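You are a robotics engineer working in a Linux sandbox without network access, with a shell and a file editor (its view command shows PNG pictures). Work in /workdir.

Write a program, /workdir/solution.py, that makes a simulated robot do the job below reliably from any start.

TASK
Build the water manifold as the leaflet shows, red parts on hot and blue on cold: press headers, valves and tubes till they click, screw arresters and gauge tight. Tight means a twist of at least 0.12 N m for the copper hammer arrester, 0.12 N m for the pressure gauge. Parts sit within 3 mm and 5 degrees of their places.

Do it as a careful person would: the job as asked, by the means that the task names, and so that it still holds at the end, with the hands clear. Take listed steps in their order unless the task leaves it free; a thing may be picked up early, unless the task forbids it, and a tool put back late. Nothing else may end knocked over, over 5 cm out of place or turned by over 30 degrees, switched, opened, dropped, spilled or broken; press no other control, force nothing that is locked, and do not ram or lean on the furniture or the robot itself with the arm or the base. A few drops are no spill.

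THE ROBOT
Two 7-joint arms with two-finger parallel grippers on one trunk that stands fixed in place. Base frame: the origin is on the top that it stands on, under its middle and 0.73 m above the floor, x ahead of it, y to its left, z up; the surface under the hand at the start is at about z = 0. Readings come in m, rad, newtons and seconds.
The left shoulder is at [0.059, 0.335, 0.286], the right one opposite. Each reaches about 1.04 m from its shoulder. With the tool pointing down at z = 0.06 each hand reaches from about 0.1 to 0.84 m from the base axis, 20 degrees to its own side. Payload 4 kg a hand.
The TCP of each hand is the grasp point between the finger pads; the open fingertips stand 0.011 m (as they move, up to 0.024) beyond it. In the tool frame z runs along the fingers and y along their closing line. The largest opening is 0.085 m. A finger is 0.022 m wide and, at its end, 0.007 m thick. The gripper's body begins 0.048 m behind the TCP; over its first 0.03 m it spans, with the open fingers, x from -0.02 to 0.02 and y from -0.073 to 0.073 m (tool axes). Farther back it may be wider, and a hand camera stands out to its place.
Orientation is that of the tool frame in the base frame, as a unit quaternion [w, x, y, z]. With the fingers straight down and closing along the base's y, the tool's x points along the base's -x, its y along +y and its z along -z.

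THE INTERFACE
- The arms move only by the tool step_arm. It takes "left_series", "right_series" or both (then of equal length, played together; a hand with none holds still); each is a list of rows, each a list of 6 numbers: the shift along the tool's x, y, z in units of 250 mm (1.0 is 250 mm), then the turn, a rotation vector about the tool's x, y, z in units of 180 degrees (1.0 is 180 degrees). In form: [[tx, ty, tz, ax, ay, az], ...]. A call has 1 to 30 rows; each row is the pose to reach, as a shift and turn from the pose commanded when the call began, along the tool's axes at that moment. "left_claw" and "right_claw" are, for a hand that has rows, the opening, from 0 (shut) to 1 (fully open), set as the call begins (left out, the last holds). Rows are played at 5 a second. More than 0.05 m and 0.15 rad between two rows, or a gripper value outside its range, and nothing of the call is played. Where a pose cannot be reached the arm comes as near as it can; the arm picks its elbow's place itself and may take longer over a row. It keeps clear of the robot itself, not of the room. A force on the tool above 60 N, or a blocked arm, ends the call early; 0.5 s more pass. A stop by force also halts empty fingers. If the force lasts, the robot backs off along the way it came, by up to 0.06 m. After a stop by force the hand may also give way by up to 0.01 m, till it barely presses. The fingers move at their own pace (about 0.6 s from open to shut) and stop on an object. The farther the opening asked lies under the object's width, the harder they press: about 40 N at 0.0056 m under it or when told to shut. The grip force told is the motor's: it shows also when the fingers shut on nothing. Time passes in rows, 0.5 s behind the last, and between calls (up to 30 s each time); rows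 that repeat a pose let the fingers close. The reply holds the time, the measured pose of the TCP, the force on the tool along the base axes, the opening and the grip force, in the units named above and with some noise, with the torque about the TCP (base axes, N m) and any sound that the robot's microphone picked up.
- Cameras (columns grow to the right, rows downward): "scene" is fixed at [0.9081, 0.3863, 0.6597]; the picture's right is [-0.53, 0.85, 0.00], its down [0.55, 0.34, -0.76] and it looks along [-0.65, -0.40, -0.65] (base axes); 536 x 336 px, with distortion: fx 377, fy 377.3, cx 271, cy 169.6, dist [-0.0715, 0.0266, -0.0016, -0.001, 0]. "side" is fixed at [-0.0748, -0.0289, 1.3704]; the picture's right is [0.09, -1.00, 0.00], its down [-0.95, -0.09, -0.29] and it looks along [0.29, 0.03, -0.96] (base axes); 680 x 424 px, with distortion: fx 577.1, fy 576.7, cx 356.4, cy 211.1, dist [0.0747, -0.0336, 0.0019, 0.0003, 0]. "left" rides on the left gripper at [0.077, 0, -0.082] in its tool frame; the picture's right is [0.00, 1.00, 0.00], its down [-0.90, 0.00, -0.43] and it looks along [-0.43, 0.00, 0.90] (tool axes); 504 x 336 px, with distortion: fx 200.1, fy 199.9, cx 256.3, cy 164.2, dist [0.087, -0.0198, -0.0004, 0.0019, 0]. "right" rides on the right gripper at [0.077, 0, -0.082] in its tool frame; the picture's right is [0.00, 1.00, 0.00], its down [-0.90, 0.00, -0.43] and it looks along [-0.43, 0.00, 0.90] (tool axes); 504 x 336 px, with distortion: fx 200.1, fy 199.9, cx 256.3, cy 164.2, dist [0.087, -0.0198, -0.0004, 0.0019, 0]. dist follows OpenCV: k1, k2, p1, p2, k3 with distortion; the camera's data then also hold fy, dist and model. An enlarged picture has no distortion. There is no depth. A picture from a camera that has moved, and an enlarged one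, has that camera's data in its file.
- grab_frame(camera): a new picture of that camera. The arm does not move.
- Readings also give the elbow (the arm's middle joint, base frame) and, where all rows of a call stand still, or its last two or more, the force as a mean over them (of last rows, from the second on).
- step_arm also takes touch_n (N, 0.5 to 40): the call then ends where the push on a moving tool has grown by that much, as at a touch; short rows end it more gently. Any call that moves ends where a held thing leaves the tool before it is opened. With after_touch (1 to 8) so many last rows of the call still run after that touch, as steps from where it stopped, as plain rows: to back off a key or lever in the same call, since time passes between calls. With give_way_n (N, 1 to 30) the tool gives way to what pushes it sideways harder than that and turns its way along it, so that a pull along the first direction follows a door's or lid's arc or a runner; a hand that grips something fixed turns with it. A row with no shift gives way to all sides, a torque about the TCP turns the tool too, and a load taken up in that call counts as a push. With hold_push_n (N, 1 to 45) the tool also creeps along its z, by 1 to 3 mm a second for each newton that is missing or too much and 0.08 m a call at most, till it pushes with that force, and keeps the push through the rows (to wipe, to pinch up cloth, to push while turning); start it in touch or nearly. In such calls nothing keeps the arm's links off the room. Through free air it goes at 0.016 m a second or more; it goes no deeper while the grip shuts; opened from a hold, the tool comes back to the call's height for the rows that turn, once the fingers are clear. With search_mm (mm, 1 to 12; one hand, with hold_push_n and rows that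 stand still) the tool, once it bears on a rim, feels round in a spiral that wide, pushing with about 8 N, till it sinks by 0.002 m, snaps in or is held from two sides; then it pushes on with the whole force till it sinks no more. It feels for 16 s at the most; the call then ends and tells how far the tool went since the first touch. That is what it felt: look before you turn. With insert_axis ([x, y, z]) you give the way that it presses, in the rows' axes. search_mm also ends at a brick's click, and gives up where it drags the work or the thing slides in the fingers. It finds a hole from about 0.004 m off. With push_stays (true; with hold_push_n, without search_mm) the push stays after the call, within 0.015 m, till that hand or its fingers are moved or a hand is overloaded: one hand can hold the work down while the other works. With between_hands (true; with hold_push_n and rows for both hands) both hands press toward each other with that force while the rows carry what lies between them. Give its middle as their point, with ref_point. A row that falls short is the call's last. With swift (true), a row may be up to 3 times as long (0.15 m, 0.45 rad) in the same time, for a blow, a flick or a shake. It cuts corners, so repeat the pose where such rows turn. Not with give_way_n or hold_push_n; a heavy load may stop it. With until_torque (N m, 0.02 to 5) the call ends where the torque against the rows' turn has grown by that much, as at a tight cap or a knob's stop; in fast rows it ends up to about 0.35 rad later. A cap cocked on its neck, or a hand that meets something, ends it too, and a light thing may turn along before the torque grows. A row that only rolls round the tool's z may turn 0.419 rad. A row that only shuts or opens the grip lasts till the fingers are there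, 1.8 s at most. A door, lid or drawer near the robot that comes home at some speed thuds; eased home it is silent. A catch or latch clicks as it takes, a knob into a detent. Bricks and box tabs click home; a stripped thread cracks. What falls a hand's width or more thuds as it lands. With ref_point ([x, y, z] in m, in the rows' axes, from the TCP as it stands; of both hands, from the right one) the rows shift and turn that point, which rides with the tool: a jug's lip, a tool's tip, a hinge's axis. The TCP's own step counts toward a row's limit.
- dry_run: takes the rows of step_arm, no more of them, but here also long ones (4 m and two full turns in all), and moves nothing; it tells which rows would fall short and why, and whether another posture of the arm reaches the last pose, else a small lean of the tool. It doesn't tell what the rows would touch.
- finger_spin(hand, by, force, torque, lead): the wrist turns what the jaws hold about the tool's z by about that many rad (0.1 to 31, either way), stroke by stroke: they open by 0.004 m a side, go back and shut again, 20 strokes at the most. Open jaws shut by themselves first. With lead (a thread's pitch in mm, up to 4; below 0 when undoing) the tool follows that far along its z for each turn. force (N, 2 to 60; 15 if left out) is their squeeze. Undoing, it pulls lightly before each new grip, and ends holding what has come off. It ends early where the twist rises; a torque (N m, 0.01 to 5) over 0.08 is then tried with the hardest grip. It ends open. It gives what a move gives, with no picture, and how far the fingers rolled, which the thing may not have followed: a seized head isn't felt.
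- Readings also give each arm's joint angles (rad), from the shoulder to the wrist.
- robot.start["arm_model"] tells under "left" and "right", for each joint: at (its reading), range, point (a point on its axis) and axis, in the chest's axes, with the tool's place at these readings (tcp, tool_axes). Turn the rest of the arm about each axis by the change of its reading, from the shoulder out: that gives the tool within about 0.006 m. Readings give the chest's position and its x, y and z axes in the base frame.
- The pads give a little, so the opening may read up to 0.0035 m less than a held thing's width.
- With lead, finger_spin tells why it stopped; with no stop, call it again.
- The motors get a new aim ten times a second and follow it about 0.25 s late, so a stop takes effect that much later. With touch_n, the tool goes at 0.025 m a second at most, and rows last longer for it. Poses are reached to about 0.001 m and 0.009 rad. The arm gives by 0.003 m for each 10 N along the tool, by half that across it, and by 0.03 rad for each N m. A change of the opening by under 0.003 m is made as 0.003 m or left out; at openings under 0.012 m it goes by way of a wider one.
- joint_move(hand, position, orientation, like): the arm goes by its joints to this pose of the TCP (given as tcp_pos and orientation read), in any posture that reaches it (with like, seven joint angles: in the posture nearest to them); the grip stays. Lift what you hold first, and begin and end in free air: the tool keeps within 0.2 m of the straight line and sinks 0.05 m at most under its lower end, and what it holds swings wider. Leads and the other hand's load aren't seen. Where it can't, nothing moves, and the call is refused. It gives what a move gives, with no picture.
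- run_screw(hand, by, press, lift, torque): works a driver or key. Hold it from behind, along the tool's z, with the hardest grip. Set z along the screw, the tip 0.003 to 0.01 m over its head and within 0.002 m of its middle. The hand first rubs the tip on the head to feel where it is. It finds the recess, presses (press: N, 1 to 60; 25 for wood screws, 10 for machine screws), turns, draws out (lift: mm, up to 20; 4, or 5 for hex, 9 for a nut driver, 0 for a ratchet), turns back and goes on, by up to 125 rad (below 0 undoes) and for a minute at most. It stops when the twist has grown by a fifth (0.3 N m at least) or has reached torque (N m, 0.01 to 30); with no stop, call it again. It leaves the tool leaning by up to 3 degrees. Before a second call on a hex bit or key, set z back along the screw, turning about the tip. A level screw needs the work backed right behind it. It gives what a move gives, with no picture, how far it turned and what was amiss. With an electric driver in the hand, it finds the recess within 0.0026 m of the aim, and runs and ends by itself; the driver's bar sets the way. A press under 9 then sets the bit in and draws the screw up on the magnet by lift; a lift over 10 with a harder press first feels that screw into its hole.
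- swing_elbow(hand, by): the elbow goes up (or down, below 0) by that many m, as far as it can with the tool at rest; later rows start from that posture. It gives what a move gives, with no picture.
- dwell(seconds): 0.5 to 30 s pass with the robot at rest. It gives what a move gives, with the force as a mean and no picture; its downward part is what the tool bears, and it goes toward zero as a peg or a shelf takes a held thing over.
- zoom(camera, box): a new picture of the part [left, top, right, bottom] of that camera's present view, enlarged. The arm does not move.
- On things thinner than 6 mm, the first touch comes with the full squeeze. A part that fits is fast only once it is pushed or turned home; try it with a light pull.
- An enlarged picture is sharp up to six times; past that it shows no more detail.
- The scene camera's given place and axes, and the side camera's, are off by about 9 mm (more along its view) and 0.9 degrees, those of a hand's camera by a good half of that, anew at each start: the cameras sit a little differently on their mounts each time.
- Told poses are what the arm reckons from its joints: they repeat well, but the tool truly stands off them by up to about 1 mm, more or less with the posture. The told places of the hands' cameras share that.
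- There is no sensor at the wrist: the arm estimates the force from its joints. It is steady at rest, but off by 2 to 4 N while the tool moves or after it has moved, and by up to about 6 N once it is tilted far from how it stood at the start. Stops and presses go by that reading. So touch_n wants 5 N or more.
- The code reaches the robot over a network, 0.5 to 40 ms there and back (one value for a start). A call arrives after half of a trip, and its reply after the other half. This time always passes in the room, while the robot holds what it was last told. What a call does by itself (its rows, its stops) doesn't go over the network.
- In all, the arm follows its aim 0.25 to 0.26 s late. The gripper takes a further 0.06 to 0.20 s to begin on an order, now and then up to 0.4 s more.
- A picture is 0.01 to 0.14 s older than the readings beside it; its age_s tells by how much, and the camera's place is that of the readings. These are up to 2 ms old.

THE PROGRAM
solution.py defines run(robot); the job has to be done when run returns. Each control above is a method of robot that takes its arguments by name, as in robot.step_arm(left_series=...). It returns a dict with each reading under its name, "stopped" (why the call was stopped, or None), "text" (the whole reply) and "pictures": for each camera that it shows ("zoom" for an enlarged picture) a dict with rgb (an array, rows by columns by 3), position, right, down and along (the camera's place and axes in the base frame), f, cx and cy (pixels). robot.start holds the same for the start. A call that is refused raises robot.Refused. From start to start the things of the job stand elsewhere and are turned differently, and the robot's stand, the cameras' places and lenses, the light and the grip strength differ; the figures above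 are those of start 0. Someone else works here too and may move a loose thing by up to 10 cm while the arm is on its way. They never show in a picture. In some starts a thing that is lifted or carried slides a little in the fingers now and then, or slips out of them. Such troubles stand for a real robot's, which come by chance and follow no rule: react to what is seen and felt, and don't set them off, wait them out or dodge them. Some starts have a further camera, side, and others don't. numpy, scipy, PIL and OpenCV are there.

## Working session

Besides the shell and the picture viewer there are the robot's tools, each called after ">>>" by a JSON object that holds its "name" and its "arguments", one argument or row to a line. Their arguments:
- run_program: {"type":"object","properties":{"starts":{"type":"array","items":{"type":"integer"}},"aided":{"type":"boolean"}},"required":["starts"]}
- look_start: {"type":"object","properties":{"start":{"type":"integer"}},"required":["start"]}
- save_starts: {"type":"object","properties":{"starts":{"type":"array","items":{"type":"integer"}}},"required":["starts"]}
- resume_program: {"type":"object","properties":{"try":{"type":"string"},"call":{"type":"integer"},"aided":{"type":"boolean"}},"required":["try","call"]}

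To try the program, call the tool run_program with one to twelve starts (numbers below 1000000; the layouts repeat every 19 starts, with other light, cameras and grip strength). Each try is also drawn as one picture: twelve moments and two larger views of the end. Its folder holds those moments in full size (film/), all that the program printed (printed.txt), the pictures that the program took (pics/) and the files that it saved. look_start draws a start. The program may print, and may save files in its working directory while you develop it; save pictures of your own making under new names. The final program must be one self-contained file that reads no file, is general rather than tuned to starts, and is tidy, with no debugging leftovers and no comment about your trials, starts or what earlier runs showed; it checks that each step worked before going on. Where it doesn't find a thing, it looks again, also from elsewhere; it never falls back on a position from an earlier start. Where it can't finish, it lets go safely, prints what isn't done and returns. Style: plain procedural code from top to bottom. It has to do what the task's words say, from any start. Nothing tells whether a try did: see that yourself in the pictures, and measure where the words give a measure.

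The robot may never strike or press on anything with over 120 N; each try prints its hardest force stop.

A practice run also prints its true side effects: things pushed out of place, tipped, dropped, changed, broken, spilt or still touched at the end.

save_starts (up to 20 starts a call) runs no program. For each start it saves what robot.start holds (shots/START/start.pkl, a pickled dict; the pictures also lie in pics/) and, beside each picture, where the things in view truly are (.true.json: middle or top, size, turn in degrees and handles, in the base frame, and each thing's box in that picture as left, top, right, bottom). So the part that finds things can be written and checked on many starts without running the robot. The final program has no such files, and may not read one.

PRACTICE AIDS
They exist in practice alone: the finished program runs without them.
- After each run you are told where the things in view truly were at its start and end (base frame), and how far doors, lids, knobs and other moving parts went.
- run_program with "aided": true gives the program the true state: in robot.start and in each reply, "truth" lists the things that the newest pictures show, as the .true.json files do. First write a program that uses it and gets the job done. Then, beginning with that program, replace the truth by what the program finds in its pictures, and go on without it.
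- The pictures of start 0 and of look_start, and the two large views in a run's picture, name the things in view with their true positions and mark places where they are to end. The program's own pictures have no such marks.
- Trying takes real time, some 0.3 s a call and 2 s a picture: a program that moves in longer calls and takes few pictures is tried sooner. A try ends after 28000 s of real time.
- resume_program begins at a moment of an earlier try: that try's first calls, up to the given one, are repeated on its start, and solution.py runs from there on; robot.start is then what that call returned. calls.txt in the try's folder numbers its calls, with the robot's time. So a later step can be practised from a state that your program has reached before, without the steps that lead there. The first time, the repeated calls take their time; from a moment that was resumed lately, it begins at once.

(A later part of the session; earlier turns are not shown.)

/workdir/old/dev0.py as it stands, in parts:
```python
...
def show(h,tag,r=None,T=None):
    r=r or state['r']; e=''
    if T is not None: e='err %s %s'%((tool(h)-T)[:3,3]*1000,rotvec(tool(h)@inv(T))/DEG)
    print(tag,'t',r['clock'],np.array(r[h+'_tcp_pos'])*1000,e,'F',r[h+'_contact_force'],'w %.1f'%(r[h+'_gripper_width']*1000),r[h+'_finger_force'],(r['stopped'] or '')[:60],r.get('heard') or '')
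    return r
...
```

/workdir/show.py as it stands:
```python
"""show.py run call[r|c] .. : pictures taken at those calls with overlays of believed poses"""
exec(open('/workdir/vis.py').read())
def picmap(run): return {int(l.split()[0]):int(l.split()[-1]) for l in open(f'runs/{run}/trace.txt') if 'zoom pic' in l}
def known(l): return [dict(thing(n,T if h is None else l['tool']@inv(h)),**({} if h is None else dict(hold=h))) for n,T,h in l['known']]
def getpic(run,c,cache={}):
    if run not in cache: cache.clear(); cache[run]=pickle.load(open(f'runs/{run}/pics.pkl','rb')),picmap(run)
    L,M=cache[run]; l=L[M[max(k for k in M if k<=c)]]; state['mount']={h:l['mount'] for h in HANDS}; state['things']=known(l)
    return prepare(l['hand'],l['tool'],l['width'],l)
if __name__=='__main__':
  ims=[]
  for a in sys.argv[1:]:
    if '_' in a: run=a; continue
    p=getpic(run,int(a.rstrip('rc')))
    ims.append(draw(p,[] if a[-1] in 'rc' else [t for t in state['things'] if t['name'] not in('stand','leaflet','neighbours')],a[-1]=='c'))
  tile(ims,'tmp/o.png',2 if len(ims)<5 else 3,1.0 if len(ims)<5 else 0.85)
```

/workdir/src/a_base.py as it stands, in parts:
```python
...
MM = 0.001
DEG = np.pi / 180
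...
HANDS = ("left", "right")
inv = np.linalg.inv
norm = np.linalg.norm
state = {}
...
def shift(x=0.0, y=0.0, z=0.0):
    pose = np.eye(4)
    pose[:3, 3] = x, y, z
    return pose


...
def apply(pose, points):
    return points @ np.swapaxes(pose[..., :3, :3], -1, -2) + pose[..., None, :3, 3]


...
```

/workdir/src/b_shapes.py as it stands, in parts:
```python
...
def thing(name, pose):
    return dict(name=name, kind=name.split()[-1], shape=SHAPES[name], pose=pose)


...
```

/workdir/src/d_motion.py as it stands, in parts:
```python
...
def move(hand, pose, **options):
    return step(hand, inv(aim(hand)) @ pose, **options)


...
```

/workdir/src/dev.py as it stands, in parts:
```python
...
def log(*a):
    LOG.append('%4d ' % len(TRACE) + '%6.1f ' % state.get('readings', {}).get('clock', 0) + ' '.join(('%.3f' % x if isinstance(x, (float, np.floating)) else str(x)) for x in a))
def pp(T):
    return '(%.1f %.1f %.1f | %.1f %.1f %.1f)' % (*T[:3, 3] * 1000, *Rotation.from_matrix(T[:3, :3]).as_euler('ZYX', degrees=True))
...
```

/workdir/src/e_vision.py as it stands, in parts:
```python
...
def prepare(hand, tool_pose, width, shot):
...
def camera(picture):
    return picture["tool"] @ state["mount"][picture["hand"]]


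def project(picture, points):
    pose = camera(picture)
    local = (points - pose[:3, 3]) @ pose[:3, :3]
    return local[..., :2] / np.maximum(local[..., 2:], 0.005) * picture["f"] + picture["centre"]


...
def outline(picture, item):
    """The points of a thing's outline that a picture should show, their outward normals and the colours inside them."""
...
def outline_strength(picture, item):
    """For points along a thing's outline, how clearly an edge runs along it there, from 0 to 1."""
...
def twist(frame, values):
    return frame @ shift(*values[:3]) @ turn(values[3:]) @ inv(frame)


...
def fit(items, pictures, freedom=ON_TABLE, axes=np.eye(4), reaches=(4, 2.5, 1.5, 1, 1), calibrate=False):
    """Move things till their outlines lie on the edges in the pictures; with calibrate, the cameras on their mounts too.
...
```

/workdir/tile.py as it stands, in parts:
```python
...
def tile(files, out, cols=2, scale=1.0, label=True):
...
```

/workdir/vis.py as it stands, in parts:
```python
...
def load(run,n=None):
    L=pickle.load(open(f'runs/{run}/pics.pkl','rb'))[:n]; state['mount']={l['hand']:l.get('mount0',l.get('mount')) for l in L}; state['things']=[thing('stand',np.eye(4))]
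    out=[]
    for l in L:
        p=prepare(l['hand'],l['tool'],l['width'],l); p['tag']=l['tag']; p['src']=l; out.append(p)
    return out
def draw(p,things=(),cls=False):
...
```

```bash
cd /workdir && echo 5012; sed -n '140,200p' runs/025_start5012/log.txt | cut -c1-170; echo 5015; awk '$1>=335' runs/025_start5015/log.txt | cut -c1-170 | head -40
```

```text
5012
 385 1168.8 move red valve place left 3.999 (428.7 620.4 44.4 | 90.0 16.0 180.0) -> (241.7 399.1 52.0 | 179.9 -0.0 -0.0)
 391 1181.1 measure red valve 0.900 0.937 (-0.8 -0.2 -0.0 | 2.0 -0.0 0.0) E[-0.6 -0.2 -0.0 y91 t180 z[0, 60]]
 394 1186.4 grip red valve 38.100 E[-0.6 -0.2 -0.0 y91 t179 z[0, 60]]
 401 1199.5 hold [0.8  0.72 0.55] (-0.0 0.0 0.0 | -0.0 0.0 -0.0) E[-0.4 -0.4 -0.5 y88 t179 z[91, 152]]
 401 1199.5 handle 0 0.616 0.616
 401 1199.5 seat red header 0.846 (0.1 0.1 0.0 | 0.0 0.0 -0.0) E[-0.1 -0.3 -0.5 y-90 t0 z[18, 69]]
 403 1202.3 touch red valve (0.4 0.3 -0.2 | -0.1 0.1 0.2)
 404 1204.2 pressed 30 snap (235.4 402.5 96.6 | 89.9 16.4 -179.7) [-2.2 -1.1 30.2]
 411 1214.7 fingertips -0.659
 412 1216.6 pressed 38 snap (242.8 398.7 135.7 | 89.8 -0.4 -179.4) [-10.    0.6  38.6]
 414 1219.2 pressed 45 snap (242.4 398.8 135.6 | 89.8 -0.3 -179.5) [-8.6 -1.1 42.4]
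 416 1220.8 fastened red valve False E[-0.4 -0.7 0.0 y89 t180 z[52, 112]]
 416 1220.8 move red valve table left 4.141 (235.6 421.3 97.5 | 89.9 55.0 -180.0) -> (449.5 252.8 12.6 | -30.0 17.0 90.0)
 420 1230.4 measure red valve 0.921 0.622 (-0.5 -0.3 -0.0 | 0.1 -0.0 -0.0) E[0.1 -1.0 0.0 y89 t180 z[52, 112]]
 423 1235.7 grip red valve 38.500 E[0.1 -1.0 0.0 y89 t179 z[52, 113]]
 429 1258.7 set down red valve -1.069
 431 1261.1 move red valve table left 2.226 (89.6 588.3 26.9 | 160.0 -40.0 180.0) -> (104.9 587.2 0.0 | -40.0 0.0 0.0)
 436 1273.2 measure red valve 0.922 0.942 (-0.3 -0.1 0.5 | -0.0 -0.5 0.2) E[0.2 0.1 -0.2 y69 t90 z[-7, 28]]
 439 1277.2 grip red valve 38.100 E[1.2 1.1 -0.2 y70 t90 z[-7, 28]]
 443 1292.7 set down red valve 0.612
 445 1295.3 move red valve table left 12.779 (109.7 583.2 45.0 | -130.0 0.0 180.0) -> (134.9 587.2 0.0 | -40.0 0.0 0.0)
 450 1307.2 measure red valve 0.939 0.911 (-0.8 -1.3 -0.0 | 1.9 0.0 0.0) E[-0.6 -0.1 0.0 y51 t0 z[0, 60]]
 453 1311.7 grip red valve 38.100 E[0.4 -0.1 0.0 y52 t1 z[0, 60]]
 456 1318.3 set down red valve 0.101
 458 1320.7 move red valve table left 16.691 (139.7 583.2 45.0 | 50.0 0.0 180.0) -> (134.9 587.2 0.0 | -40.0 0.0 0.0)
 462 1331.6 measure red valve 0.887 0.853 (-0.5 0.0 -0.0 | -1.2 0.0 -0.0) E[0.2 -0.6 0.0 y50 t0 z[0, 60]]
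 465 1336.8 grip red valve 38.100 E[0.2 0.4 0.0 y50 t1 z[0, 60]]
 468 1343.7 set down red valve -0.302
 470 1346.1 move red valve table left 20.891 (139.7 583.2 45.0 | 50.0 0.0 180.0) -> (134.9 587.2 0.0 | -40.0 0.0 0.0)
 473 1348.5 measure red valve 0.904 0.853 (-0.4 -0.0 -0.0 | -0.4 0.0 -0.0) E[-0.7 -0.6 0.0 y51 t0 z[0, 60]]
 476 1353.7 grip red valve 38.100 E[0.3 -0.6 0.0 y51 t0 z[0, 60]]
 479 1360.5 set down red valve -0.302
 481 1363.3 move red valve table left 25.091 (139.7 583.2 45.0 | 50.0 0.0 180.0) -> (134.9 587.2 0.0 | -40.0 0.0 0.0)
 484 1365.6 measure red valve 0.898 0.854 (0.1 -0.1 -0.0 | -0.2 0.0 -0.0) E[-0.4 0.0 0.0 y51 t0 z[0, 60]]
 487 1370.3 grip red valve 38.100 E[-0.4 0.0 0.0 y51 t1 z[0, 60]]
 490 1377.3 set down red valve -0.002
 492 1380.0 move red valve table left 29.291 (139.7 583.2 45.0 | 50.0 0.0 180.0) -> (134.9 587.2 0.0 | -40.0 0.0 0.0)
 495 1382.3 measure red valve 0.916 0.857 (-0.4 0.0 -0.0 | -0.3 0.0 -0.0) E[0.3 -0.6 0.0 y51 t0 z[0, 60]]
 498 1387.0 grip red valve 38.100 E[0.3 -0.6 0.0 y51 t0 z[0, 60]]
 501 1393.9 set down red valve -0.102
 503 1396.5 move red valve table left 33.491 (139.7 583.2 45.0 | 50.0 0.0 180.0) -> (134.9 587.2 0.0 | -40.0 0.0 0.0)
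 506 1398.8 measure red valve 0.906 0.840 (-0.3 0.3 -0.0 | -0.5 0.0 -0.0) E[-0.4 -0.4 0.0 y51 t0 z[0, 60]]
 509 1403.5 grip red valve 38.100 E[-0.4 -0.4 0.0 y51 t1 z[0, 60]]
 512 1410.2 set down red valve -0.302
 514 1412.6 move red valve table left 37.691 (139.7 583.2 45.0 | 50.0 0.0 180.0) -> (134.9 587.2 0.0 | -40.0 0.0 0.0)
 517 1414.9 measure red valve 0.898 0.846 (-0.5 0.7 -0.0 | -0.1 0.0 -0.0) E[-0.3 0.0 0.0 y51 t0 z[0, 60]]
 520 1420.1 grip red valve 38.100 E[-0.3 0.0 0.0 y51 t0 z[0, 60]]
 523 1426.7 set down red valve -0.102
 525 1429.2 move red valve table left 41.891 (139.7 583.2 45.0 | 50.0 0.0 180.0) -> (134.9 587.2 0.0 | -40.0 0.0 0.0)
 528 1431.4 measure red valve 0.905 0.853 (-0.3 -0.5 -0.0 | -0.8 0.0 -0.0) E[0.1 -0.1 0.0 y51 t0 z[0, 60]]
 531 1436.6 grip red valve 38.100 E[0.1 -0.1 0.0 y51 t1 z[0, 60]]
 534 1443.4 set down red valve -0.002
 536 1445.8 move red valve table left 46.091 (139.7 583.2 45.0 | 50.0 0.0 180.0) -> (134.9 587.2 0.0 | -40.0 0.0 0.0)
 539 1448.1 measure red valve 0.911 0.846 (-0.6 -0.1 -0.0 | -0.3 0.0 -0.0) E[-0.9 -0.5 0.0 y51 t0 z[0, 60]]
 542 1453.2 grip red valve 38.100 E[-0.9 -0.5 0.0 y51 t1 z[0, 60]]
 545 1459.9 set down red valve -0.402
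 547 1462.3 move red valve table left 50.291 (139.7 583.2 45.0 | 50.0 0.0 180.0) -> (134.9 587.2 0.0 | -40.0 0.0 0.0)
 550 1464.6 measure red valve 0.904 0.843 (-0.1 0.1 -0.0 | 0.0 0.0 -0.0) E[-0.3 0.3 0.0 y51 t0 z[0, 60]]
 553 1469.8 grip red valve 38.100 E[-0.3 0.3 0.0 y51 t1 z[0, 60]]
 556 1476.5 set down red valve -0.202
 558 1478.9 move red valve table left 54.491 (139.7 583.2 45.0 | 50.0 0.0 180.0) -> (134.9 587.2 0.0 | -40.0 0.0 0.0)
5015
 335  963.8 move red valve table left 2.081 (148.1 616.6 26.8 | 160.0 -40.0 180.0) -> (133.5 615.6 -0.0 | 20.0 0.0 0.0)
 340  973.9 measure red valve 0.927 0.951 (-0.6 -0.2 -1.4 | -0.0 -0.3 0.1) E[-1.1 -0.1 -0.2 y69 t90 z[-7, 28]]
 343  977.8 grip red valve 38.100 E[-0.1 0.9 -0.2 y70 t90 z[-7, 28]]
 349  992.9 set down red valve 0.556
 351  995.5 move red valve table left 12.406 (139.3 617.7 44.9 | -70.0 0.0 180.0) -> (133.5 615.6 -0.0 | 20.0 0.0 0.0)
 356 1007.3 measure red valve 0.909 0.907 (-1.7 -0.3 -0.0 | 2.3 0.0 0.0) E[-1.2 -0.9 -0.0 y111 t0 z[0, 60]]
 359 1012.6 grip red valve 38.100 E[-1.2 -0.9 -0.0 y112 t0 z[0, 60]]
 362 1019.2 set down red valve -0.202
 364 1021.8 move red valve table left 16.606 (139.3 617.7 44.9 | -70.0 0.0 180.0) -> (133.5 615.6 -0.0 | 20.0 0.0 0.0)
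 367 1024.1 measure red valve 0.920 0.909 (-0.7 -0.6 -0.0 | 1.2 0.0 0.0) E[-1.2 -0.9 -0.0 y109 t0 z[0, 60]]
 370 1028.8 grip red valve 38.100 E[-1.2 -0.9 -0.0 y110 t0 z[0, 60]]
 373 1035.3 set down red valve 0.298
 375 1037.7 move red valve table left 20.806 (139.3 617.7 44.9 | -70.0 0.0 180.0) -> (133.5 615.6 -0.0 | 20.0 0.0 0.0)
 378 1040.0 measure red valve 0.923 0.908 (-0.6 -0.3 -0.0 | 0.5 0.0 0.0) E[-1.1 -1.7 -0.0 y109 t0 z[0, 60]]
 381 1045.2 grip red valve 38.100 E[-0.1 -0.7 -0.0 y109 t0 z[0, 60]]
 384 1051.8 set down red valve -0.102
 386 1054.2 move red valve table left 25.006 (139.3 617.7 44.9 | -70.0 0.0 180.0) -> (133.5 615.6 -0.0 | 20.0 0.0 0.0)
 389 1056.4 measure red valve 0.918 0.908 (-0.5 1.0 -0.0 | 0.8 0.0 0.0) E[-1.5 -0.4 -0.0 y109 t0 z[0, 60]]
 392 1061.1 grip red valve 38.100 E[-1.5 -0.4 -0.0 y109 t0 z[0, 60]]
 395 1067.7 set down red valve -0.302
 397 1070.1 move red valve table left 29.206 (139.3 617.7 44.9 | -70.0 0.0 180.0) -> (133.5 615.6 -0.0 | 20.0 0.0 0.0)
 400 1072.2 measure red valve 0.936 0.905 (-0.3 -0.5 -0.0 | -0.2 0.0 0.0) E[-0.8 -0.9 -0.0 y108 t0 z[0, 60]]
 403 1077.6 grip red valve 38.100 E[-0.8 -0.9 -0.0 y109 t0 z[0, 60]]
 406 1084.0 set down red valve -0.102
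 408 1086.4 move red valve table left 33.406 (139.3 617.7 44.9 | -70.0 0.0 180.0) -> (133.5 615.6 -0.0 | 20.0 0.0 0.0)
 411 1088.6 measure red valve 0.938 0.905 (-0.5 -0.1 -0.0 | 0.8 0.0 0.0) E[-1.2 -1.5 -0.0 y109 t0 z[0, 60]]
 414 1093.8 grip red valve 38.100 E[-1.2 -0.5 -0.0 y110 t1 z[0, 60]]
 417 1100.3 set down red valve -0.002
 419 1102.7 move red valve table left 37.606 (139.3 617.7 44.9 | -70.0 0.0 180.0) -> (133.5 615.6 -0.0 | 20.0 0.0 0.0)
 422 1105.0 measure red valve 0.924 0.905 (-0.7 -0.5 -0.0 | 0.6 0.0 0.0) E[-1.2 -0.9 -0.0 y109 t0 z[0, 60]]
 425 1110.2 grip red valve 38.100 E[-1.2 -0.9 -0.0 y109 t0 z[0, 60]]
 428 1116.7 set down red valve -0.102
 430 1119.2 move red valve table left 41.806 (139.3 617.7 44.9 | -70.0 0.0 180.0) -> (133.5 615.6 -0.0 | 20.0 0.0 0.0)
 433 1121.3 measure red valve 0.930 0.905 (0.0 -0.3 -0.0 | 0.3 0.0 0.0) E[-0.5 -0.5 -0.0 y108 t0 z[0, 60]]
 436 1126.5 grip red valve 38.100 E[-0.5 -0.5 -0.0 y109 t0 z[0, 60]]
 439 1133.1 set down red valve -0.302
 441 1135.5 move red valve table left 46.006 (139.3 617.7 44.9 | -70.0 0.0 180.0) -> (133.5 615.6 -0.0 | 20.0 0.0 0.0)
 444 1137.7 measure red valve 0.930 0.906 (-1.0 -0.6 -0.0 | 0.7 0.0 0.0) E[-0.4 -1.1 -0.0 y109 t0 z[0, 60]]
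 447 1142.9 grip red valve 38.100 E[-0.4 -1.1 -0.0 y110 t0 z[0, 60]]
 450 1149.5 set down red valve -0.202
```

```bash
cd /workdir && cat > t12.py <<'E'
"""t12.py run : first calibration offline"""
exec(open('/workdir/show.py').read().split("if __name__")[0])
def first(run):
    L=pickle.load(open(f'runs/{run}/pics.pkl','rb')); M=picmap(run)
    log_=open(f'runs/{run}/log.txt').read().splitlines()
    cb=int([l for l in log_ if ' board ' in l][-1].split()[0]); cs=int([l for l in log_ if ' survey ' in l][0].split()[0])
    state['readings']={}; state['things']=[thing('stand',np.eye(4))]
    state['mount']={l['hand']:l['mount'] for l in L[:M[max(k for k in M if k<=cs)]+1]}
    P=lambda a,b:[prepare(L[i]['hand'],L[i]['tool'],L[i]['width'],L[i]) for c,i in M.items() if a<c<=b]
    known=L[M[min(k for k in M if k>cb)]]['known']
    board=thing('board',[T for n,T,h in known if n=='board'][0]); state['board']=board; state['things'].append(board)
    fin={h:[l['mount'] for l in L if l['hand']==h][-1] for h in HANDS}
    return board,P(0,cb),P(cb,cs),fin
if __name__=='__main__':
    board,P0,P,fin=first(sys.argv[1])
    print(pp(board['pose']),[pp(m) for m in state['mount'].values()])
    ims=[draw(p,[board]) for p in P0]
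    print(fit([board],P,reaches=(12,8,5,3,2,1.5),calibrate=True),pp(board['pose']),[pp(m) for m in state['mount'].values()])
    tile(ims+[draw(p,[board,p['fingers']]) for p in P[:2]+P[8:10]+P[12:15]],'tmp/o.png',3,0.9)
E
python t12.py 025_start5017
```

```text
(295.6 17.6 -0.0 | 0.1 -0.0 0.0) ['(76.8 1.2 -82.0 | 90.0 -0.1 -25.5)', '(76.7 0.1 -81.6 | 90.0 -0.1 -25.4)']
[np.float64(0.6173913043478261)] (292.2 19.4 -0.0 | 0.2 -0.0 0.0) ['(71.9 -1.4 -86.9 | 89.9 0.3 -24.2)', '(71.7 3.6 -78.9 | 89.2 -1.3 -24.5)']
```

View /workdir/tmp/o.png

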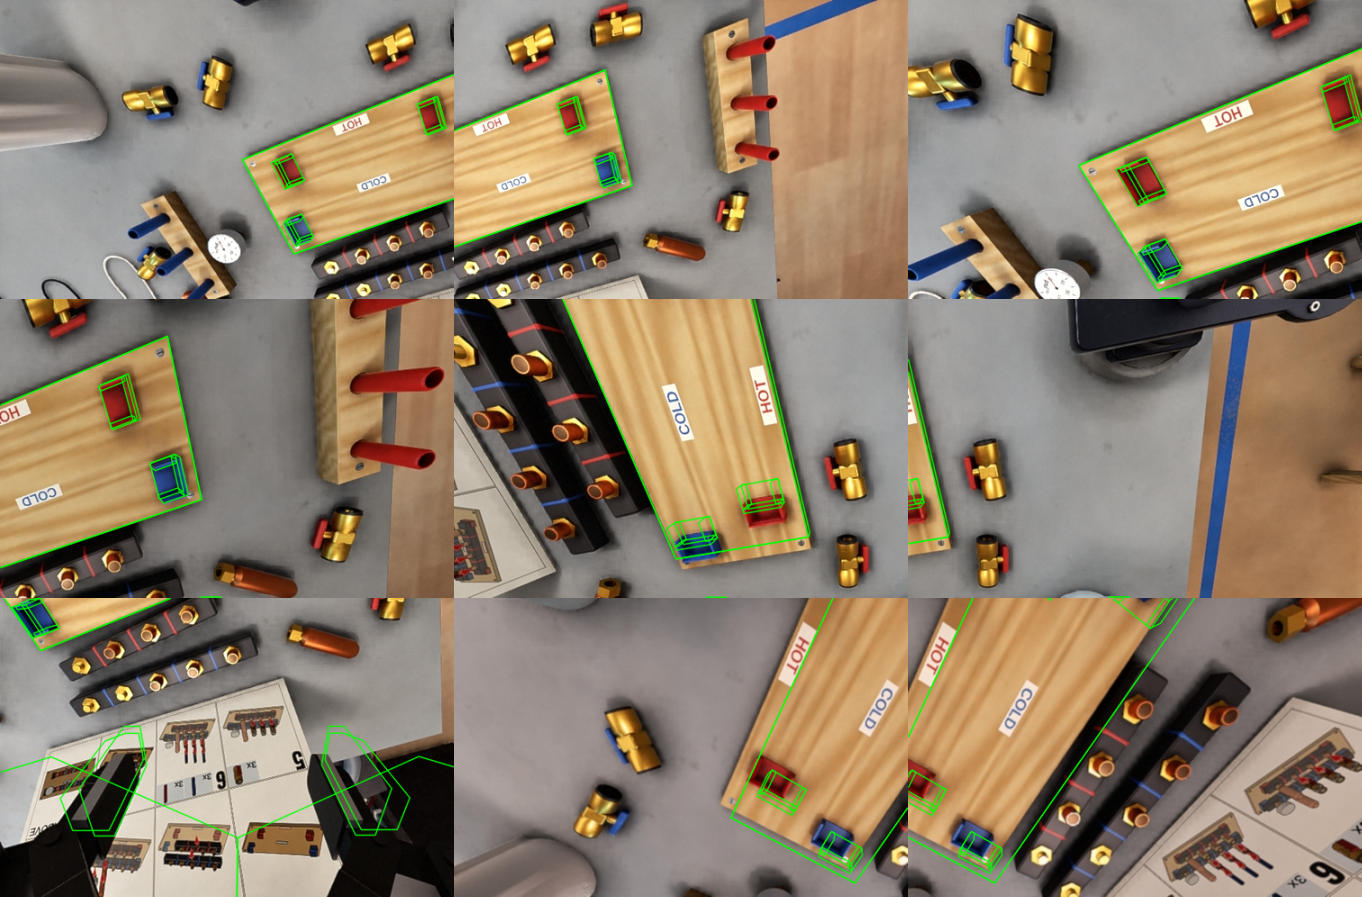

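```bash
cd /workdir && cat > t13.py <<'E'
"""calibration capture range"""
exec(open('/workdir/t12.py').read().split("if __name__==")[0])
SCHED={'old':(12,8,5,3,2,1.5),'w20':(20,14,10,7,5,3,2,1.5),'w30':(30,24,18,12,8,5,3,2,1.5),'w30b':(30,30,20,20,12,12,8,5,3,2,1.5)}
rng=np.random.default_rng(1)
for run in sys.argv[1:]:
    board,P0,P,fin=first(run); told=dict(state['mount']); b0=board['pose']
    ty=27+50*round((b0[1,3]*1000-27)/50); true=shift(0.285,ty/1000,0)
    for trial in range(3):
        if trial==0: m,b=told,b0
        else:
            m={h:fin[h]@twist(np.eye(4),rng.normal(0,1,6)*np.r_[5*MM,5*MM,7*MM,[0.7*DEG]*3]) for h in HANDS}
            state['mount']=dict(fin); c=true[:3,3]+[0,0,0.0155]; p=P0[0]; ray=apply(inv(camera(p)),c[None])[0]
            state['mount']=dict(m); e=camera(p); d=e[:3,:3]@ray; q=e[:3,3]+d*(0.0155-e[2,3])/d[2]
            board['pose']=shift(q[0],q[1],0); fit([board],P0,reaches=(12,8,5,3)); b=board['pose']
        row=['%s init %.0f'%(run[4:],norm(b[:3,3]-true[:3,3])*1000)]
        for k,s in SCHED.items():
            state['mount']=dict(m); board['pose']=b
            sh=fit([board],P,reaches=s,calibrate=True)[0]
            row.append('%s %.2f b%4.1f m%4.1f'%(k,sh,norm(board['pose'][:3,3]-true[:3,3])*1000,max(norm(state['mount'][h][:3,3]-fin[h][:3,3]) for h in HANDS)*1000))
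        print(' | '.join(row),flush=True)
E
(timeout 550 python t13.py 025_start5017 025_start5012 025_start5013 025_start5014 025_start5016 023_start3 > tmp/a.txt 2>&1 &  timeout 550 python t13.py 025_start5010 025_start5011 025_start5015 025_start5018 025_start5019 023_start5 > tmp/b.txt 2>&1; wait); cat tmp/a.txt tmp/b.txt
```

```text
start5017 init 14 | old 0.62 b10.5 m 4.4 | w20 0.99 b 0.5 m12.6 | w30 0.99 b 0.5 m12.6 | w30b 0.99 b 0.5 m12.7
start5017 init 20 | old 0.56 b19.6 m11.3 | w20 0.99 b 0.5 m12.6 | w30 0.99 b 0.5 m12.6 | w30b 0.99 b 0.5 m12.6
start5017 init 6 | old 0.89 b 0.6 m 7.4 | w20 0.88 b 0.6 m 7.4 | w30 0.89 b 0.6 m 7.5 | w30b 0.89 b 0.6 m 7.2
start5012 init 0 | old 0.00 b 0.3 m 5.8 | w20 0.00 b 0.3 m 5.8 | w30 0.00 b 0.3 m 5.8 | w30b 0.00 b 0.3 m 5.8
start5012 init 14 | old 0.00 b14.1 m16.6 | w20 0.00 b14.1 m16.6 | w30 0.00 b14.1 m16.6 | w30b 0.00 b14.1 m16.6
start5012 init 12 | old 0.00 b12.0 m 8.7 | w20 0.00 b12.0 m 8.7 | w30 0.00 b12.0 m 8.7 | w30b 0.00 b12.0 m 8.7
start5013 init 1 | old 0.00 b 0.5 m 7.7 | w20 0.00 b 0.5 m 7.7 | w30 0.00 b 0.5 m 7.7 | w30b 0.00 b 0.5 m 7.7
start5013 init 4 | old 0.00 b 3.6 m 9.4 | w20 0.00 b 3.6 m 9.4 | w30 0.00 b 3.6 m 9.4 | w30b 0.00 b 3.6 m 9.4
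start5013 init 1 | old 0.00 b 1.2 m12.2 | w20 0.00 b 1.2 m12.2 | w30 0.00 b 1.2 m12.2 | w30b 0.00 b 1.2 m12.2
start5014 init 0 | old 0.00 b 0.0 m10.1 | w20 0.00 b 0.0 m10.1 | w30 0.00 b 0.0 m10.1 | w30b 0.00 b 0.0 m10.1
start5014 init 4 | old 0.00 b 3.7 m 5.9 | w20 0.00 b 3.7 m 5.9 | w30 0.00 b 3.7 m 5.9 | w30b 0.00 b 3.7 m 5.9
start5014 init 6 | old 0.00 b 6.0 m 7.2 | w20 0.00 b 6.0 m 7.2 | w30 0.00 b 6.0 m 7.2 | w30b 0.00 b 6.0 m 7.2
start5016 init 1 | old 0.00 b 0.7 m 7.2 | w20 0.00 b 0.7 m 7.2 | w30 0.00 b 0.7 m 7.2 | w30b 0.00 b 0.7 m 7.2
start5016 init 3 | old 0.00 b 2.8 m10.0 | w20 0.00 b 2.8 m10.0 | w30 0.00 b 2.8 m10.0 | w30b 0.00 b 2.8 m10.0
start5016 init 1 | old 0.00 b 1.3 m10.0 | w20 0.00 b 1.3 m10.0 | w30 0.00 b 1.3 m10.0 | w30b 0.00 b 1.3 m10.0
start3 init 0 | old 0.00 b 0.3 m10.0 | w20 0.00 b 0.3 m10.0 | w30 0.00 b 0.3 m10.0 | w30b 0.00 b 0.3 m10.0
start3 init 28 | old 0.00 b28.0 m20.4 | w20 0.00 b28.0 m20.4 | w30 0.00 b28.0 m20.4 | w30b 0.00 b28.0 m20.4
start3 init 10 | old 0.00 b10.0 m 9.5 | w20 0.00 b10.0 m 9.5 | w30 0.00 b10.0 m 9.5 | w30b 0.00 b10.0 m 9.5
start5010 init 0 | old 0.00 b 0.4 m 3.3 | w20 0.00 b 0.4 m 3.3 | w30 0.00 b 0.4 m 3.3 | w30b 0.00 b 0.4 m 3.3
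start5010 init 4 | old 0.00 b 3.7 m 5.0 | w20 0.00 b 3.7 m 5.0 | w30 0.00 b 3.7 m 5.0 | w30b 0.00 b 3.7 m 5.0
start5010 init 3 | old 0.00 b 2.6 m 5.1 | w20 0.00 b 2.6 m 5.1 | w30 0.00 b 2.6 m 5.1 | w30b 0.00 b 2.6 m 5.1
start5011 init 0 | old 0.00 b 0.5 m 6.7 | w20 0.00 b 0.5 m 6.7 | w30 0.00 b 0.5 m 6.7 | w30b 0.00 b 0.5 m 6.7
start5011 init 15 | old 0.00 b14.8 m16.6 | w20 0.00 b14.8 m16.6 | w30 0.00 b14.8 m16.6 | w30b 0.00 b14.8 m16.6
start5011 init 9 | old 0.00 b 8.8 m 8.7 | w20 0.00 b 8.8 m 8.7 | w30 0.00 b 8.8 m 8.7 | w30b 0.00 b 8.8 m 8.7
start5015 init 1 | old 0.00 b 1.2 m 8.5 | w20 0.00 b 1.2 m 8.5 | w30 0.00 b 1.2 m 8.5 | w30b 0.00 b 1.2 m 8.5
start5015 init 7 | old 0.00 b 7.2 m 9.4 | w20 0.00 b 7.2 m 9.4 | w30 0.00 b 7.2 m 9.4 | w30b 0.00 b 7.2 m 9.4
start5015 init 4 | old 0.00 b 4.0 m12.2 | w20 0.00 b 4.0 m12.2 | w30 0.00 b 4.0 m12.2 | w30b 0.00 b 4.0 m12.2
start5018 init 0 | old 0.00 b 0.3 m 6.4 | w20 0.00 b 0.3 m 6.4 | w30 0.00 b 0.3 m 6.4 | w30b 0.00 b 0.3 m 6.4
start5018 init 4 | old 0.00 b 4.1 m 5.9 | w20 0.00 b 4.1 m 5.9 | w30 0.00 b 4.1 m 5.9 | w30b 0.00 b 4.1 m 5.9
start5018 init 5 | old 0.00 b 5.5 m 7.2 | w20 0.00 b 5.5 m 7.2 | w30 0.00 b 5.5 m 7.2 | w30b 0.00 b 5.5 m 7.2
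start5019 init 1 | old 0.00 b 1.3 m 8.6 | w20 0.00 b 1.3 m 8.6 | w30 0.00 b 1.3 m 8.6 | w30b 0.00 b 1.3 m 8.6
start5019 init 3 | old 0.00 b 3.1 m10.0 | w20 0.00 b 3.1 m10.0 | w30 0.00 b 3.1 m10.0 | w30b 0.00 b 3.1 m10.0
start5019 init 2 | old 0.00 b 2.0 m10.0 | w20 0.00 b 2.0 m10.0 | w30 0.00 b 2.0 m10.0 | w30b 0.00 b 2.0 m10.0
start5 init 0 | old 0.00 b 0.4 m 9.5 | w20 0.00 b 0.4 m 9.5 | w30 0.00 b 0.4 m 9.5 | w30b 0.00 b 0.4 m 9.5
start5 init 31 | old 0.00 b31.1 m20.4 | w20 0.00 b31.1 m20.4 | w30 0.00 b31.1 m20.4 | w30b 0.00 b31.1 m20.4
start5 init 5 | old 0.00 b 4.7 m 9.5 | w20 0.00 b 4.7 m 9.5 | w30 0.00 b 4.7 m 9.5 | w30b 0.00 b 4.7 m 9.5
```

```bash
cd /workdir && sed -i "s/if ' board ' in l\]/if l.split()[2]=='board']/" t12.py && sed -i "s/'w30b':.*}/'w40':(40,30,22,16,12,8,5,3,2,1.5)}/; s/range(3)/range(4)/; s/np.r_\[5\*MM,5\*MM,7\*MM,\[0.7\*DEG\]\*3\]/np.r_[6*MM,6*MM,8*MM,[0.9*DEG]*3]/" t13.py && (timeout 570 python t13.py 025_start5012 025_start5013 025_start5014 025_start5016 023_start3 > tmp/a.txt 2>&1 &  timeout 570 python t13.py 025_start5010 025_start5011 025_start5015 025_start5018 023_start5 > tmp/b.txt 2>&1; wait); cat tmp/a.txt tmp/b.txt
```

```text
start5012 init 4 | old 0.98 b 0.4 m 0.4 | w20 0.98 b 0.4 m 0.4 | w30 0.99 b 0.4 m 1.8 | w40 0.98 b 0.4 m 0.4
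start5012 init 18 | old 0.82 b 4.2 m 4.0 | w20 0.99 b 0.5 m 1.7 | w30 0.98 b 0.4 m 0.5 | w40 0.99 b 0.5 m 1.7
start5012 init 12 | old 0.99 b 0.4 m 1.8 | w20 0.99 b 0.5 m 1.8 | w30 0.98 b 0.4 m 0.4 | w40 0.99 b 0.5 m 1.8
start5012 init 20 | old 0.57 b27.3 m19.2 | w20 0.59 b13.7 m22.6 | w30 0.96 b 0.8 m 6.4 | w40 0.97 b 0.7 m 6.4
start5013 init 1 | old 0.99 b 0.3 m 0.7 | w20 0.99 b 0.3 m 0.7 | w30 0.99 b 0.3 m 0.7 | w40 0.99 b 0.3 m 0.7
start5013 init 16 | old 0.50 b11.1 m 3.5 | w20 0.99 b 0.3 m 0.7 | w30 0.99 b 0.3 m 0.7 | w40 0.99 b 0.3 m 0.7
start5013 init 13 | old 0.56 b12.6 m15.3 | w20 0.99 b 0.3 m 0.7 | w30 0.99 b 0.3 m 0.7 | w40 0.99 b 0.3 m 0.7
start5013 init 6 | old 0.99 b 0.3 m 0.7 | w20 0.99 b 0.3 m 0.7 | w30 0.99 b 0.3 m 0.7 | w40 0.99 b 0.3 m 0.7
start5014 init 5 | old 1.00 b 0.1 m 1.8 | w20 1.00 b 0.1 m 1.7 | w30 1.00 b 0.1 m 1.8 | w40 1.00 b 0.1 m 1.8
start5014 init 12 | old 1.00 b 0.1 m 1.2 | w20 1.00 b 0.1 m 1.3 | w30 1.00 b 0.1 m 1.2 | w40 1.00 b 0.1 m 1.2
start5014 init 11 | old 0.96 b 0.3 m 8.7 | w20 0.95 b 0.2 m15.5 | w30 0.96 b 0.2 m11.6 | w40 0.96 b 0.2 m12.7
start5014 init 7 | old 1.00 b 0.1 m 2.1 | w20 1.00 b 0.1 m 2.1 | w30 1.00 b 0.1 m 2.2 | w40 1.00 b 0.1 m 2.1
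start5016 init 7 | old 0.99 b 1.0 m 1.4 | w20 0.99 b 1.0 m 1.4 | w30 0.99 b 1.0 m 1.3 | w40 0.99 b 1.0 m 1.4
start5016 init 11 | old 0.89 b 0.9 m 5.9 | w20 0.86 b 0.9 m 6.6 | w30 0.84 b 0.9 m 8.0 | w40 0.85 b 0.9 m 8.0
start5016 init 35 | old 0.50 b36.2 m14.0 | w20 0.51 b36.5 m13.8 | w30 0.47 b44.4 m16.2 | w40 0.46 b43.8 m18.8
start5016 init 12 | old 0.76 b 1.5 m 7.4 | w20 0.99 b 1.0 m 1.4 | w30 0.99 b 1.0 m 1.4 | w40 0.99 b 1.0 m 1.4
start3 init 7 | old 0.98 b 0.2 m 1.0 | w20 0.98 b 0.2 m 1.0 | w30 0.98 b 0.2 m 1.0 | w40 0.98 b 0.2 m 1.0
start3 init 7 | old 0.98 b 0.2 m 1.0 | w20 0.98 b 0.2 m 1.0 | w30 0.98 b 0.2 m 1.0 | w40 0.98 b 0.2 m 1.0
start3 init 9 | old 0.98 b 0.2 m 1.0 | w20 0.98 b 0.2 m 1.0 | w30 0.98 b 0.2 m 1.0 | w40 0.98 b 0.2 m 1.0
start3 init 4 | old 0.98 b 0.2 m 1.0 | w20 0.95 b 0.3 m 5.7 | w30 0.95 b 0.3 m 5.9 | w40 0.95 b 0.3 m 5.9
start5010 init 1 | old 0.99 b 0.4 m 0.7 | w20 0.99 b 0.4 m 0.7 | w30 0.99 b 0.4 m 0.7 | w40 0.99 b 0.4 m 0.7
start5010 init 20 | old 0.71 b 3.3 m 2.4 | w20 0.99 b 0.4 m 0.7 | w30 0.99 b 0.4 m 0.7 | w40 0.99 b 0.4 m 0.7
start5010 init 9 | old 0.99 b 0.4 m 0.7 | w20 0.99 b 0.4 m 0.7 | w30 0.99 b 0.4 m 0.7 | w40 0.99 b 0.4 m 0.7
start5010 init 15 | old 0.65 b 2.4 m18.7 | w20 0.68 b 1.2 m24.9 | w30 0.82 b 0.8 m20.3 | w40 0.82 b 0.8 m20.4
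start5011 init 6 | old 0.98 b 0.1 m 1.4 | w20 0.98 b 0.1 m 0.7 | w30 0.99 b 0.1 m 1.7 | w40 0.98 b 0.1 m 0.7
start5011 init 19 | old 0.74 b 1.7 m 1.0 | w20 0.98 b 0.1 m 0.7 | w30 0.98 b 0.1 m 0.7 | w40 0.98 b 0.1 m 1.7
start5011 init 13 | old 0.69 b10.1 m 8.6 | w20 0.98 b 0.0 m 1.6 | w30 0.98 b 0.1 m 0.8 | w40 0.98 b 0.2 m 0.8
start5011 init 7 | old 0.98 b 0.0 m 1.7 | w20 0.98 b 0.0 m 1.6 | w30 0.98 b 0.1 m 0.8 | w40 0.98 b 0.1 m 1.6
start5015 init 7 | old 0.94 b 0.9 m 5.4 | w20 0.94 b 0.9 m 5.4 | w30 0.94 b 0.9 m 5.4 | w40 0.94 b 0.9 m 5.4
start5015 init 13 | old 0.60 b 4.1 m 5.8 | w20 0.94 b 0.9 m 5.4 | w30 0.94 b 0.9 m 5.4 | w40 0.94 b 0.9 m 5.4
start5015 init 10 | old 0.94 b 0.9 m 5.4 | w20 0.94 b 0.9 m 5.4 | w30 0.94 b 0.9 m 5.4 | w40 0.94 b 0.9 m 5.4
start5015 init 8 | old 0.94 b 0.9 m 5.4 | w20 0.94 b 0.9 m 5.4 | w30 0.94 b 0.9 m 5.4 | w40 0.94 b 0.9 m 5.4
start5018 init 3 | old 0.99 b 0.4 m 1.9 | w20 0.99 b 0.4 m 1.9 | w30 0.99 b 0.4 m 1.9 | w40 0.99 b 0.4 m 1.9
start5018 init 12 | old 0.99 b 0.4 m 2.0 | w20 0.99 b 0.4 m 1.9 | w30 0.99 b 0.4 m 2.0 | w40 0.99 b 0.4 m 2.0
start5018 init 38 | old 0.62 b33.2 m18.4 | w20 0.63 b31.1 m15.6 | w30 0.51 b41.1 m19.8 | w40 0.81 b 0.9 m17.8
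start5018 init 11 | old 0.79 b 0.5 m 9.0 | w20 0.99 b 0.4 m 1.9 | w30 0.99 b 0.4 m 1.9 | w40 0.99 b 0.4 m 1.9
start5 init 1 | old 0.97 b 0.3 m 0.6 | w20 0.97 b 0.3 m 0.6 | w30 0.97 b 0.3 m 0.6 | w40 0.97 b 0.3 m 0.6
start5 init 6 | old 0.97 b 0.3 m 0.6 | w20 0.97 b 0.3 m 0.6 | w30 0.97 b 0.3 m 0.6 | w40 0.97 b 0.3 m 0.6
start5 init 7 | old 0.97 b 0.3 m 0.6 | w20 0.97 b 0.3 m 0.6 | w30 0.97 b 0.3 m 0.6 | w40 0.97 b 0.3 m 0.6
start5 init 4 | old 0.93 b 0.6 m15.3 | w20 0.94 b 0.6 m15.2 | w30 0.93 b 0.6 m15.1 | w40 0.93 b 0.6 m15.2
```

```bash
cd /workdir && cat > t14.py <<'E'
"""finger-first calibration"""
exec(open('/workdir/t12.py').read().split("if __name__==")[0])
def find_fingers(picture):
    hand, told, trials = picture["hand"], state["mount"][picture["hand"]], []
    for offset in itertools.product((-0.012, -0.006, 0, 0.006, 0.012), repeat=3):
        state["mount"][hand] = told @ shift(*offset)
        fit([], [picture], reaches=(4, 2, 1), calibrate=True)
        trials.append((outline_strength(picture, picture["fingers"]).mean(), state["mount"][hand]))
    state["mount"][hand] = max(trials, key=lambda t: t[0])[1]
    best=state['mount'][hand]
    return max(t[0] for t in trials), max([t[0] for t in trials if norm(t[1][:3,3]-best[:3,3])>0.004])
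for run in sys.argv[1:]:
    board,P0,P,fin=first(run); told=dict(state['mount']); b0=board['pose']
    ty=27+50*round((b0[1,3]*1000-27)/50); true=shift(0.285,ty/1000,0)
    row=[run[4:]]; t0=time.time()
    for h in HANDS:
        p=[p for p in P if p['hand']==h][-1]; s=find_fingers(p)
        row.append('%.2f/%.2f told%4.1f now%4.1f'%(*s,norm(told[h][:3,3]-fin[h][:3,3])*1000,norm(state['mount'][h][:3,3]-fin[h][:3,3])*1000))
    t1=time.time()
    sh=fit([board],P,reaches=(30,24,18,12,8,5,3,2,1.5),calibrate=True)[0]
    row.append('%.2f b%4.1f m%s f%s %.0fs'%(sh,norm(board['pose'][:3,3]-true[:3,3])*1000,np.round([norm(state['mount'][h][:3,3]-fin[h][:3,3])*1000 for h in HANDS],1),np.round([outline_strength(p,p['fingers']).mean() for p in [[p for p in P if p['hand']==h][-1] for h in HANDS]],2),t1-t0))
    print(' | '.join(row),flush=True)
E
(timeout 570 python t14.py $(cd runs; ls -d 025_*) > tmp/a.txt 2>&1 &  timeout 570 python t14.py $(cd runs; ls -d 023_*) > tmp/b.txt 2>&1; wait); cat tmp/a.txt tmp/b.txt
```

```text
start5003 | 0.90/0.78 told 6.7 now 1.4 | 0.85/0.78 told10.9 now 0.7 | 0.97 b 0.2 m[0.4 0.5] f[0.89 0.85] 2s
start5010 | 0.91/0.78 told 3.3 now 2.0 | 0.90/0.84 told 2.4 now 0.8 | 0.99 b 0.4 m[0.4 0.7] f[0.9  0.89] 2s
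start5011 | 0.90/0.89 told 6.7 now 1.4 | 0.90/0.84 told 5.6 now 1.0 | 0.98 b 0.1 m[1.6 0.4] f[0.91 0.91] 2s
start5012 | 0.85/0.77 told 5.6 now 0.7 | 0.90/0.78 told 5.8 now 1.6 | 0.99 b 0.4 m[0.4 1.7] f[0.94 0.9 ] 2s
start5013 | 0.87/0.66 told 7.7 now 0.8 | 0.86/0.82 told 5.7 now 1.0 | 0.99 b 0.3 m[0.6 0.7] f[0.87 0.85] 2s
start5014 | 0.91/0.83 told10.1 now 0.7 | 0.89/0.87 told 5.4 now 5.6 | 1.00 b 0.1 m[0.7 1. ] f[0.88 0.84] 2s
start5015 | 0.89/0.78 told 8.5 now 1.1 | 0.91/0.83 told 0.0 now 5.5 | 0.94 b 0.9 m[0.4 5.4] f[0.85 0.9 ] 2s
start5016 | 0.89/0.79 told 7.0 now 1.1 | 0.84/0.79 told 7.2 now 1.4 | 0.99 b 1.0 m[1.4 0.6] f[0.88 0.82] 2s
start5017 | 0.90/0.80 told 6.2 now13.3 | 0.87/0.87 told 5.9 now 1.7 | 0.99 b 0.5 m[12.8  1.5] f[0.89 0.84] 2s
start5018 | 0.88/0.80 told 6.4 now 0.9 | 0.87/0.83 told 3.1 now 3.5 | 0.99 b 0.4 m[0.7 2. ] f[0.8 0.7] 2s
start5019 | 0.91/0.84 told 8.6 now 1.2 | 0.85/0.73 told 4.8 now 2.8 | 0.95 b 1.0 m[0.2 0.5] f[0.89 0.92] 2s
start5022 | 0.89/0.71 told 2.9 now 0.8 | 0.87/0.83 told 3.9 now 4.3 | 0.95 b 0.3 m[0.4 1. ] f[0.9  0.82] 2s
start1 | 0.81/0.81 told13.2 now 6.2 | 0.62/0.62 told23.8 now29.0 | 0.87 b 0.7 m[ 0.6 24.3] f[0.79 0.49] 2s
start10 | 0.85/0.75 told 4.2 now 1.1 | 0.84/0.79 told 3.9 now 1.8 | 0.99 b 0.0 m[1.1 1.9] f[0.87 0.85] 2s
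start11 | 0.89/0.77 told11.7 now 0.8 | 0.84/0.82 told 6.6 now 5.3 | 0.99 b 0.5 m[0.2 0.6] f[0.88 0.89] 2s
start14 | 0.89/0.81 told10.8 now 1.3 | 0.91/0.87 told 5.6 now 1.9 | 0.98 b 0.2 m[1.2 1.8] f[0.86 0.9 ] 2s
start16 | 0.85/0.79 told13.0 now 2.6 | 0.83/0.80 told 5.2 now 4.5 | 0.98 b 0.4 m[0.1 1. ] f[0.94 0.83] 2s
start17 | 0.89/0.68 told 8.5 now 0.6 | 0.81/0.80 told 5.3 now 7.0 | 1.00 b 0.6 m[0.8 2.6] f[0.87 0.72] 2s
start18 | 0.89/0.82 told 4.2 now 0.9 | 0.88/0.73 told 0.0 now 1.2 | 0.97 b 0.1 m[1.3 1.8] f[0.87 0.94] 2s
start3 | 0.88/0.75 told10.0 now 1.1 | 0.90/0.78 told 1.9 now 1.1 | 0.98 b 0.2 m[0.1 1. ] f[0.86 0.88] 2s
start5 | 0.95/0.79 told 9.3 now 0.8 | 0.94/0.82 told 9.5 now 1.1 | 0.97 b 0.3 m[0.4 0.6] f[0.87 0.93] 2s
start7 | 0.89/0.75 told 5.1 now 0.7 | 0.76/0.68 told10.7 now 3.4 | 0.99 b 0.3 m[2.4 0.7] f[0.72 0.79] 2s
start8 | 0.88/0.77 told10.4 now 0.4 | 0.88/0.77 told 4.7 now 1.1 | 0.99 b 0.3 m[0.1 1. ] f[0.84 0.76] 2s
```

```bash
cd /workdir && grep survey runs/023_start1/log.txt | cut -c1-150; grep -c "move.* right " runs/023_start1/log.txt; cat > tmp/t.py <<'E'
exec(open('/workdir/t14.py').read().split("for run in")[0])
ims=[]
for run,h in (('023_start1','right'),('023_start17','right')):
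    board,P0,P,fin=first(run); told=dict(state['mount'])
    p=[p for p in P if p['hand']==h][-1]
    def d():
        im=draw(p,[])
        pts=outline(p,p['fingers'])[0]
        for x,y in project(p,pts): cv2.circle(im,(int(x),int(y)),1,(0,255,0),-1)
        print(pp(state['mount'][h]),outline_strength(p,p['fingers']).mean(),len(pts)); return im
    ims.append(d()); find_fingers(p); ims.append(d()); state['mount'][h]=fin[h]; ims.append(d())
tile(ims,'tmp/o.png',3,1.0)
E
python tmp/t.py
```

```text
  45   75.7 survey (285.0 26.9 -0.0 | -0.0 -0.0 0.0) ['(74.3 1.5 -69.0 | 90.3 0.5 -25.1)', '(79.5 -3.4 -93.9 | 90.0 -0.1 -25.8)'] {'red rack': 0, 'blu
6
(72.3 -0.0 -71.5 | 90.1 0.1 -25.5) 0.161795364086327 90
(59.7 -11.7 -74.5 | 91.0 0.8 -25.6) 0.6178922646085041 81
(79.5 -3.4 -93.9 | 90.0 -0.1 -25.8) 0.9090569375167498 79
(76.9 -0.2 -81.0 | 89.9 -0.0 -25.4) 0.41923631583517795 86
(85.8 -5.4 -87.4 | 90.8 1.3 -25.2) 0.814291498634023 86
(81.5 -2.2 -82.9 | 90.1 0.1 -25.9) 0.8073152187024486 87
```

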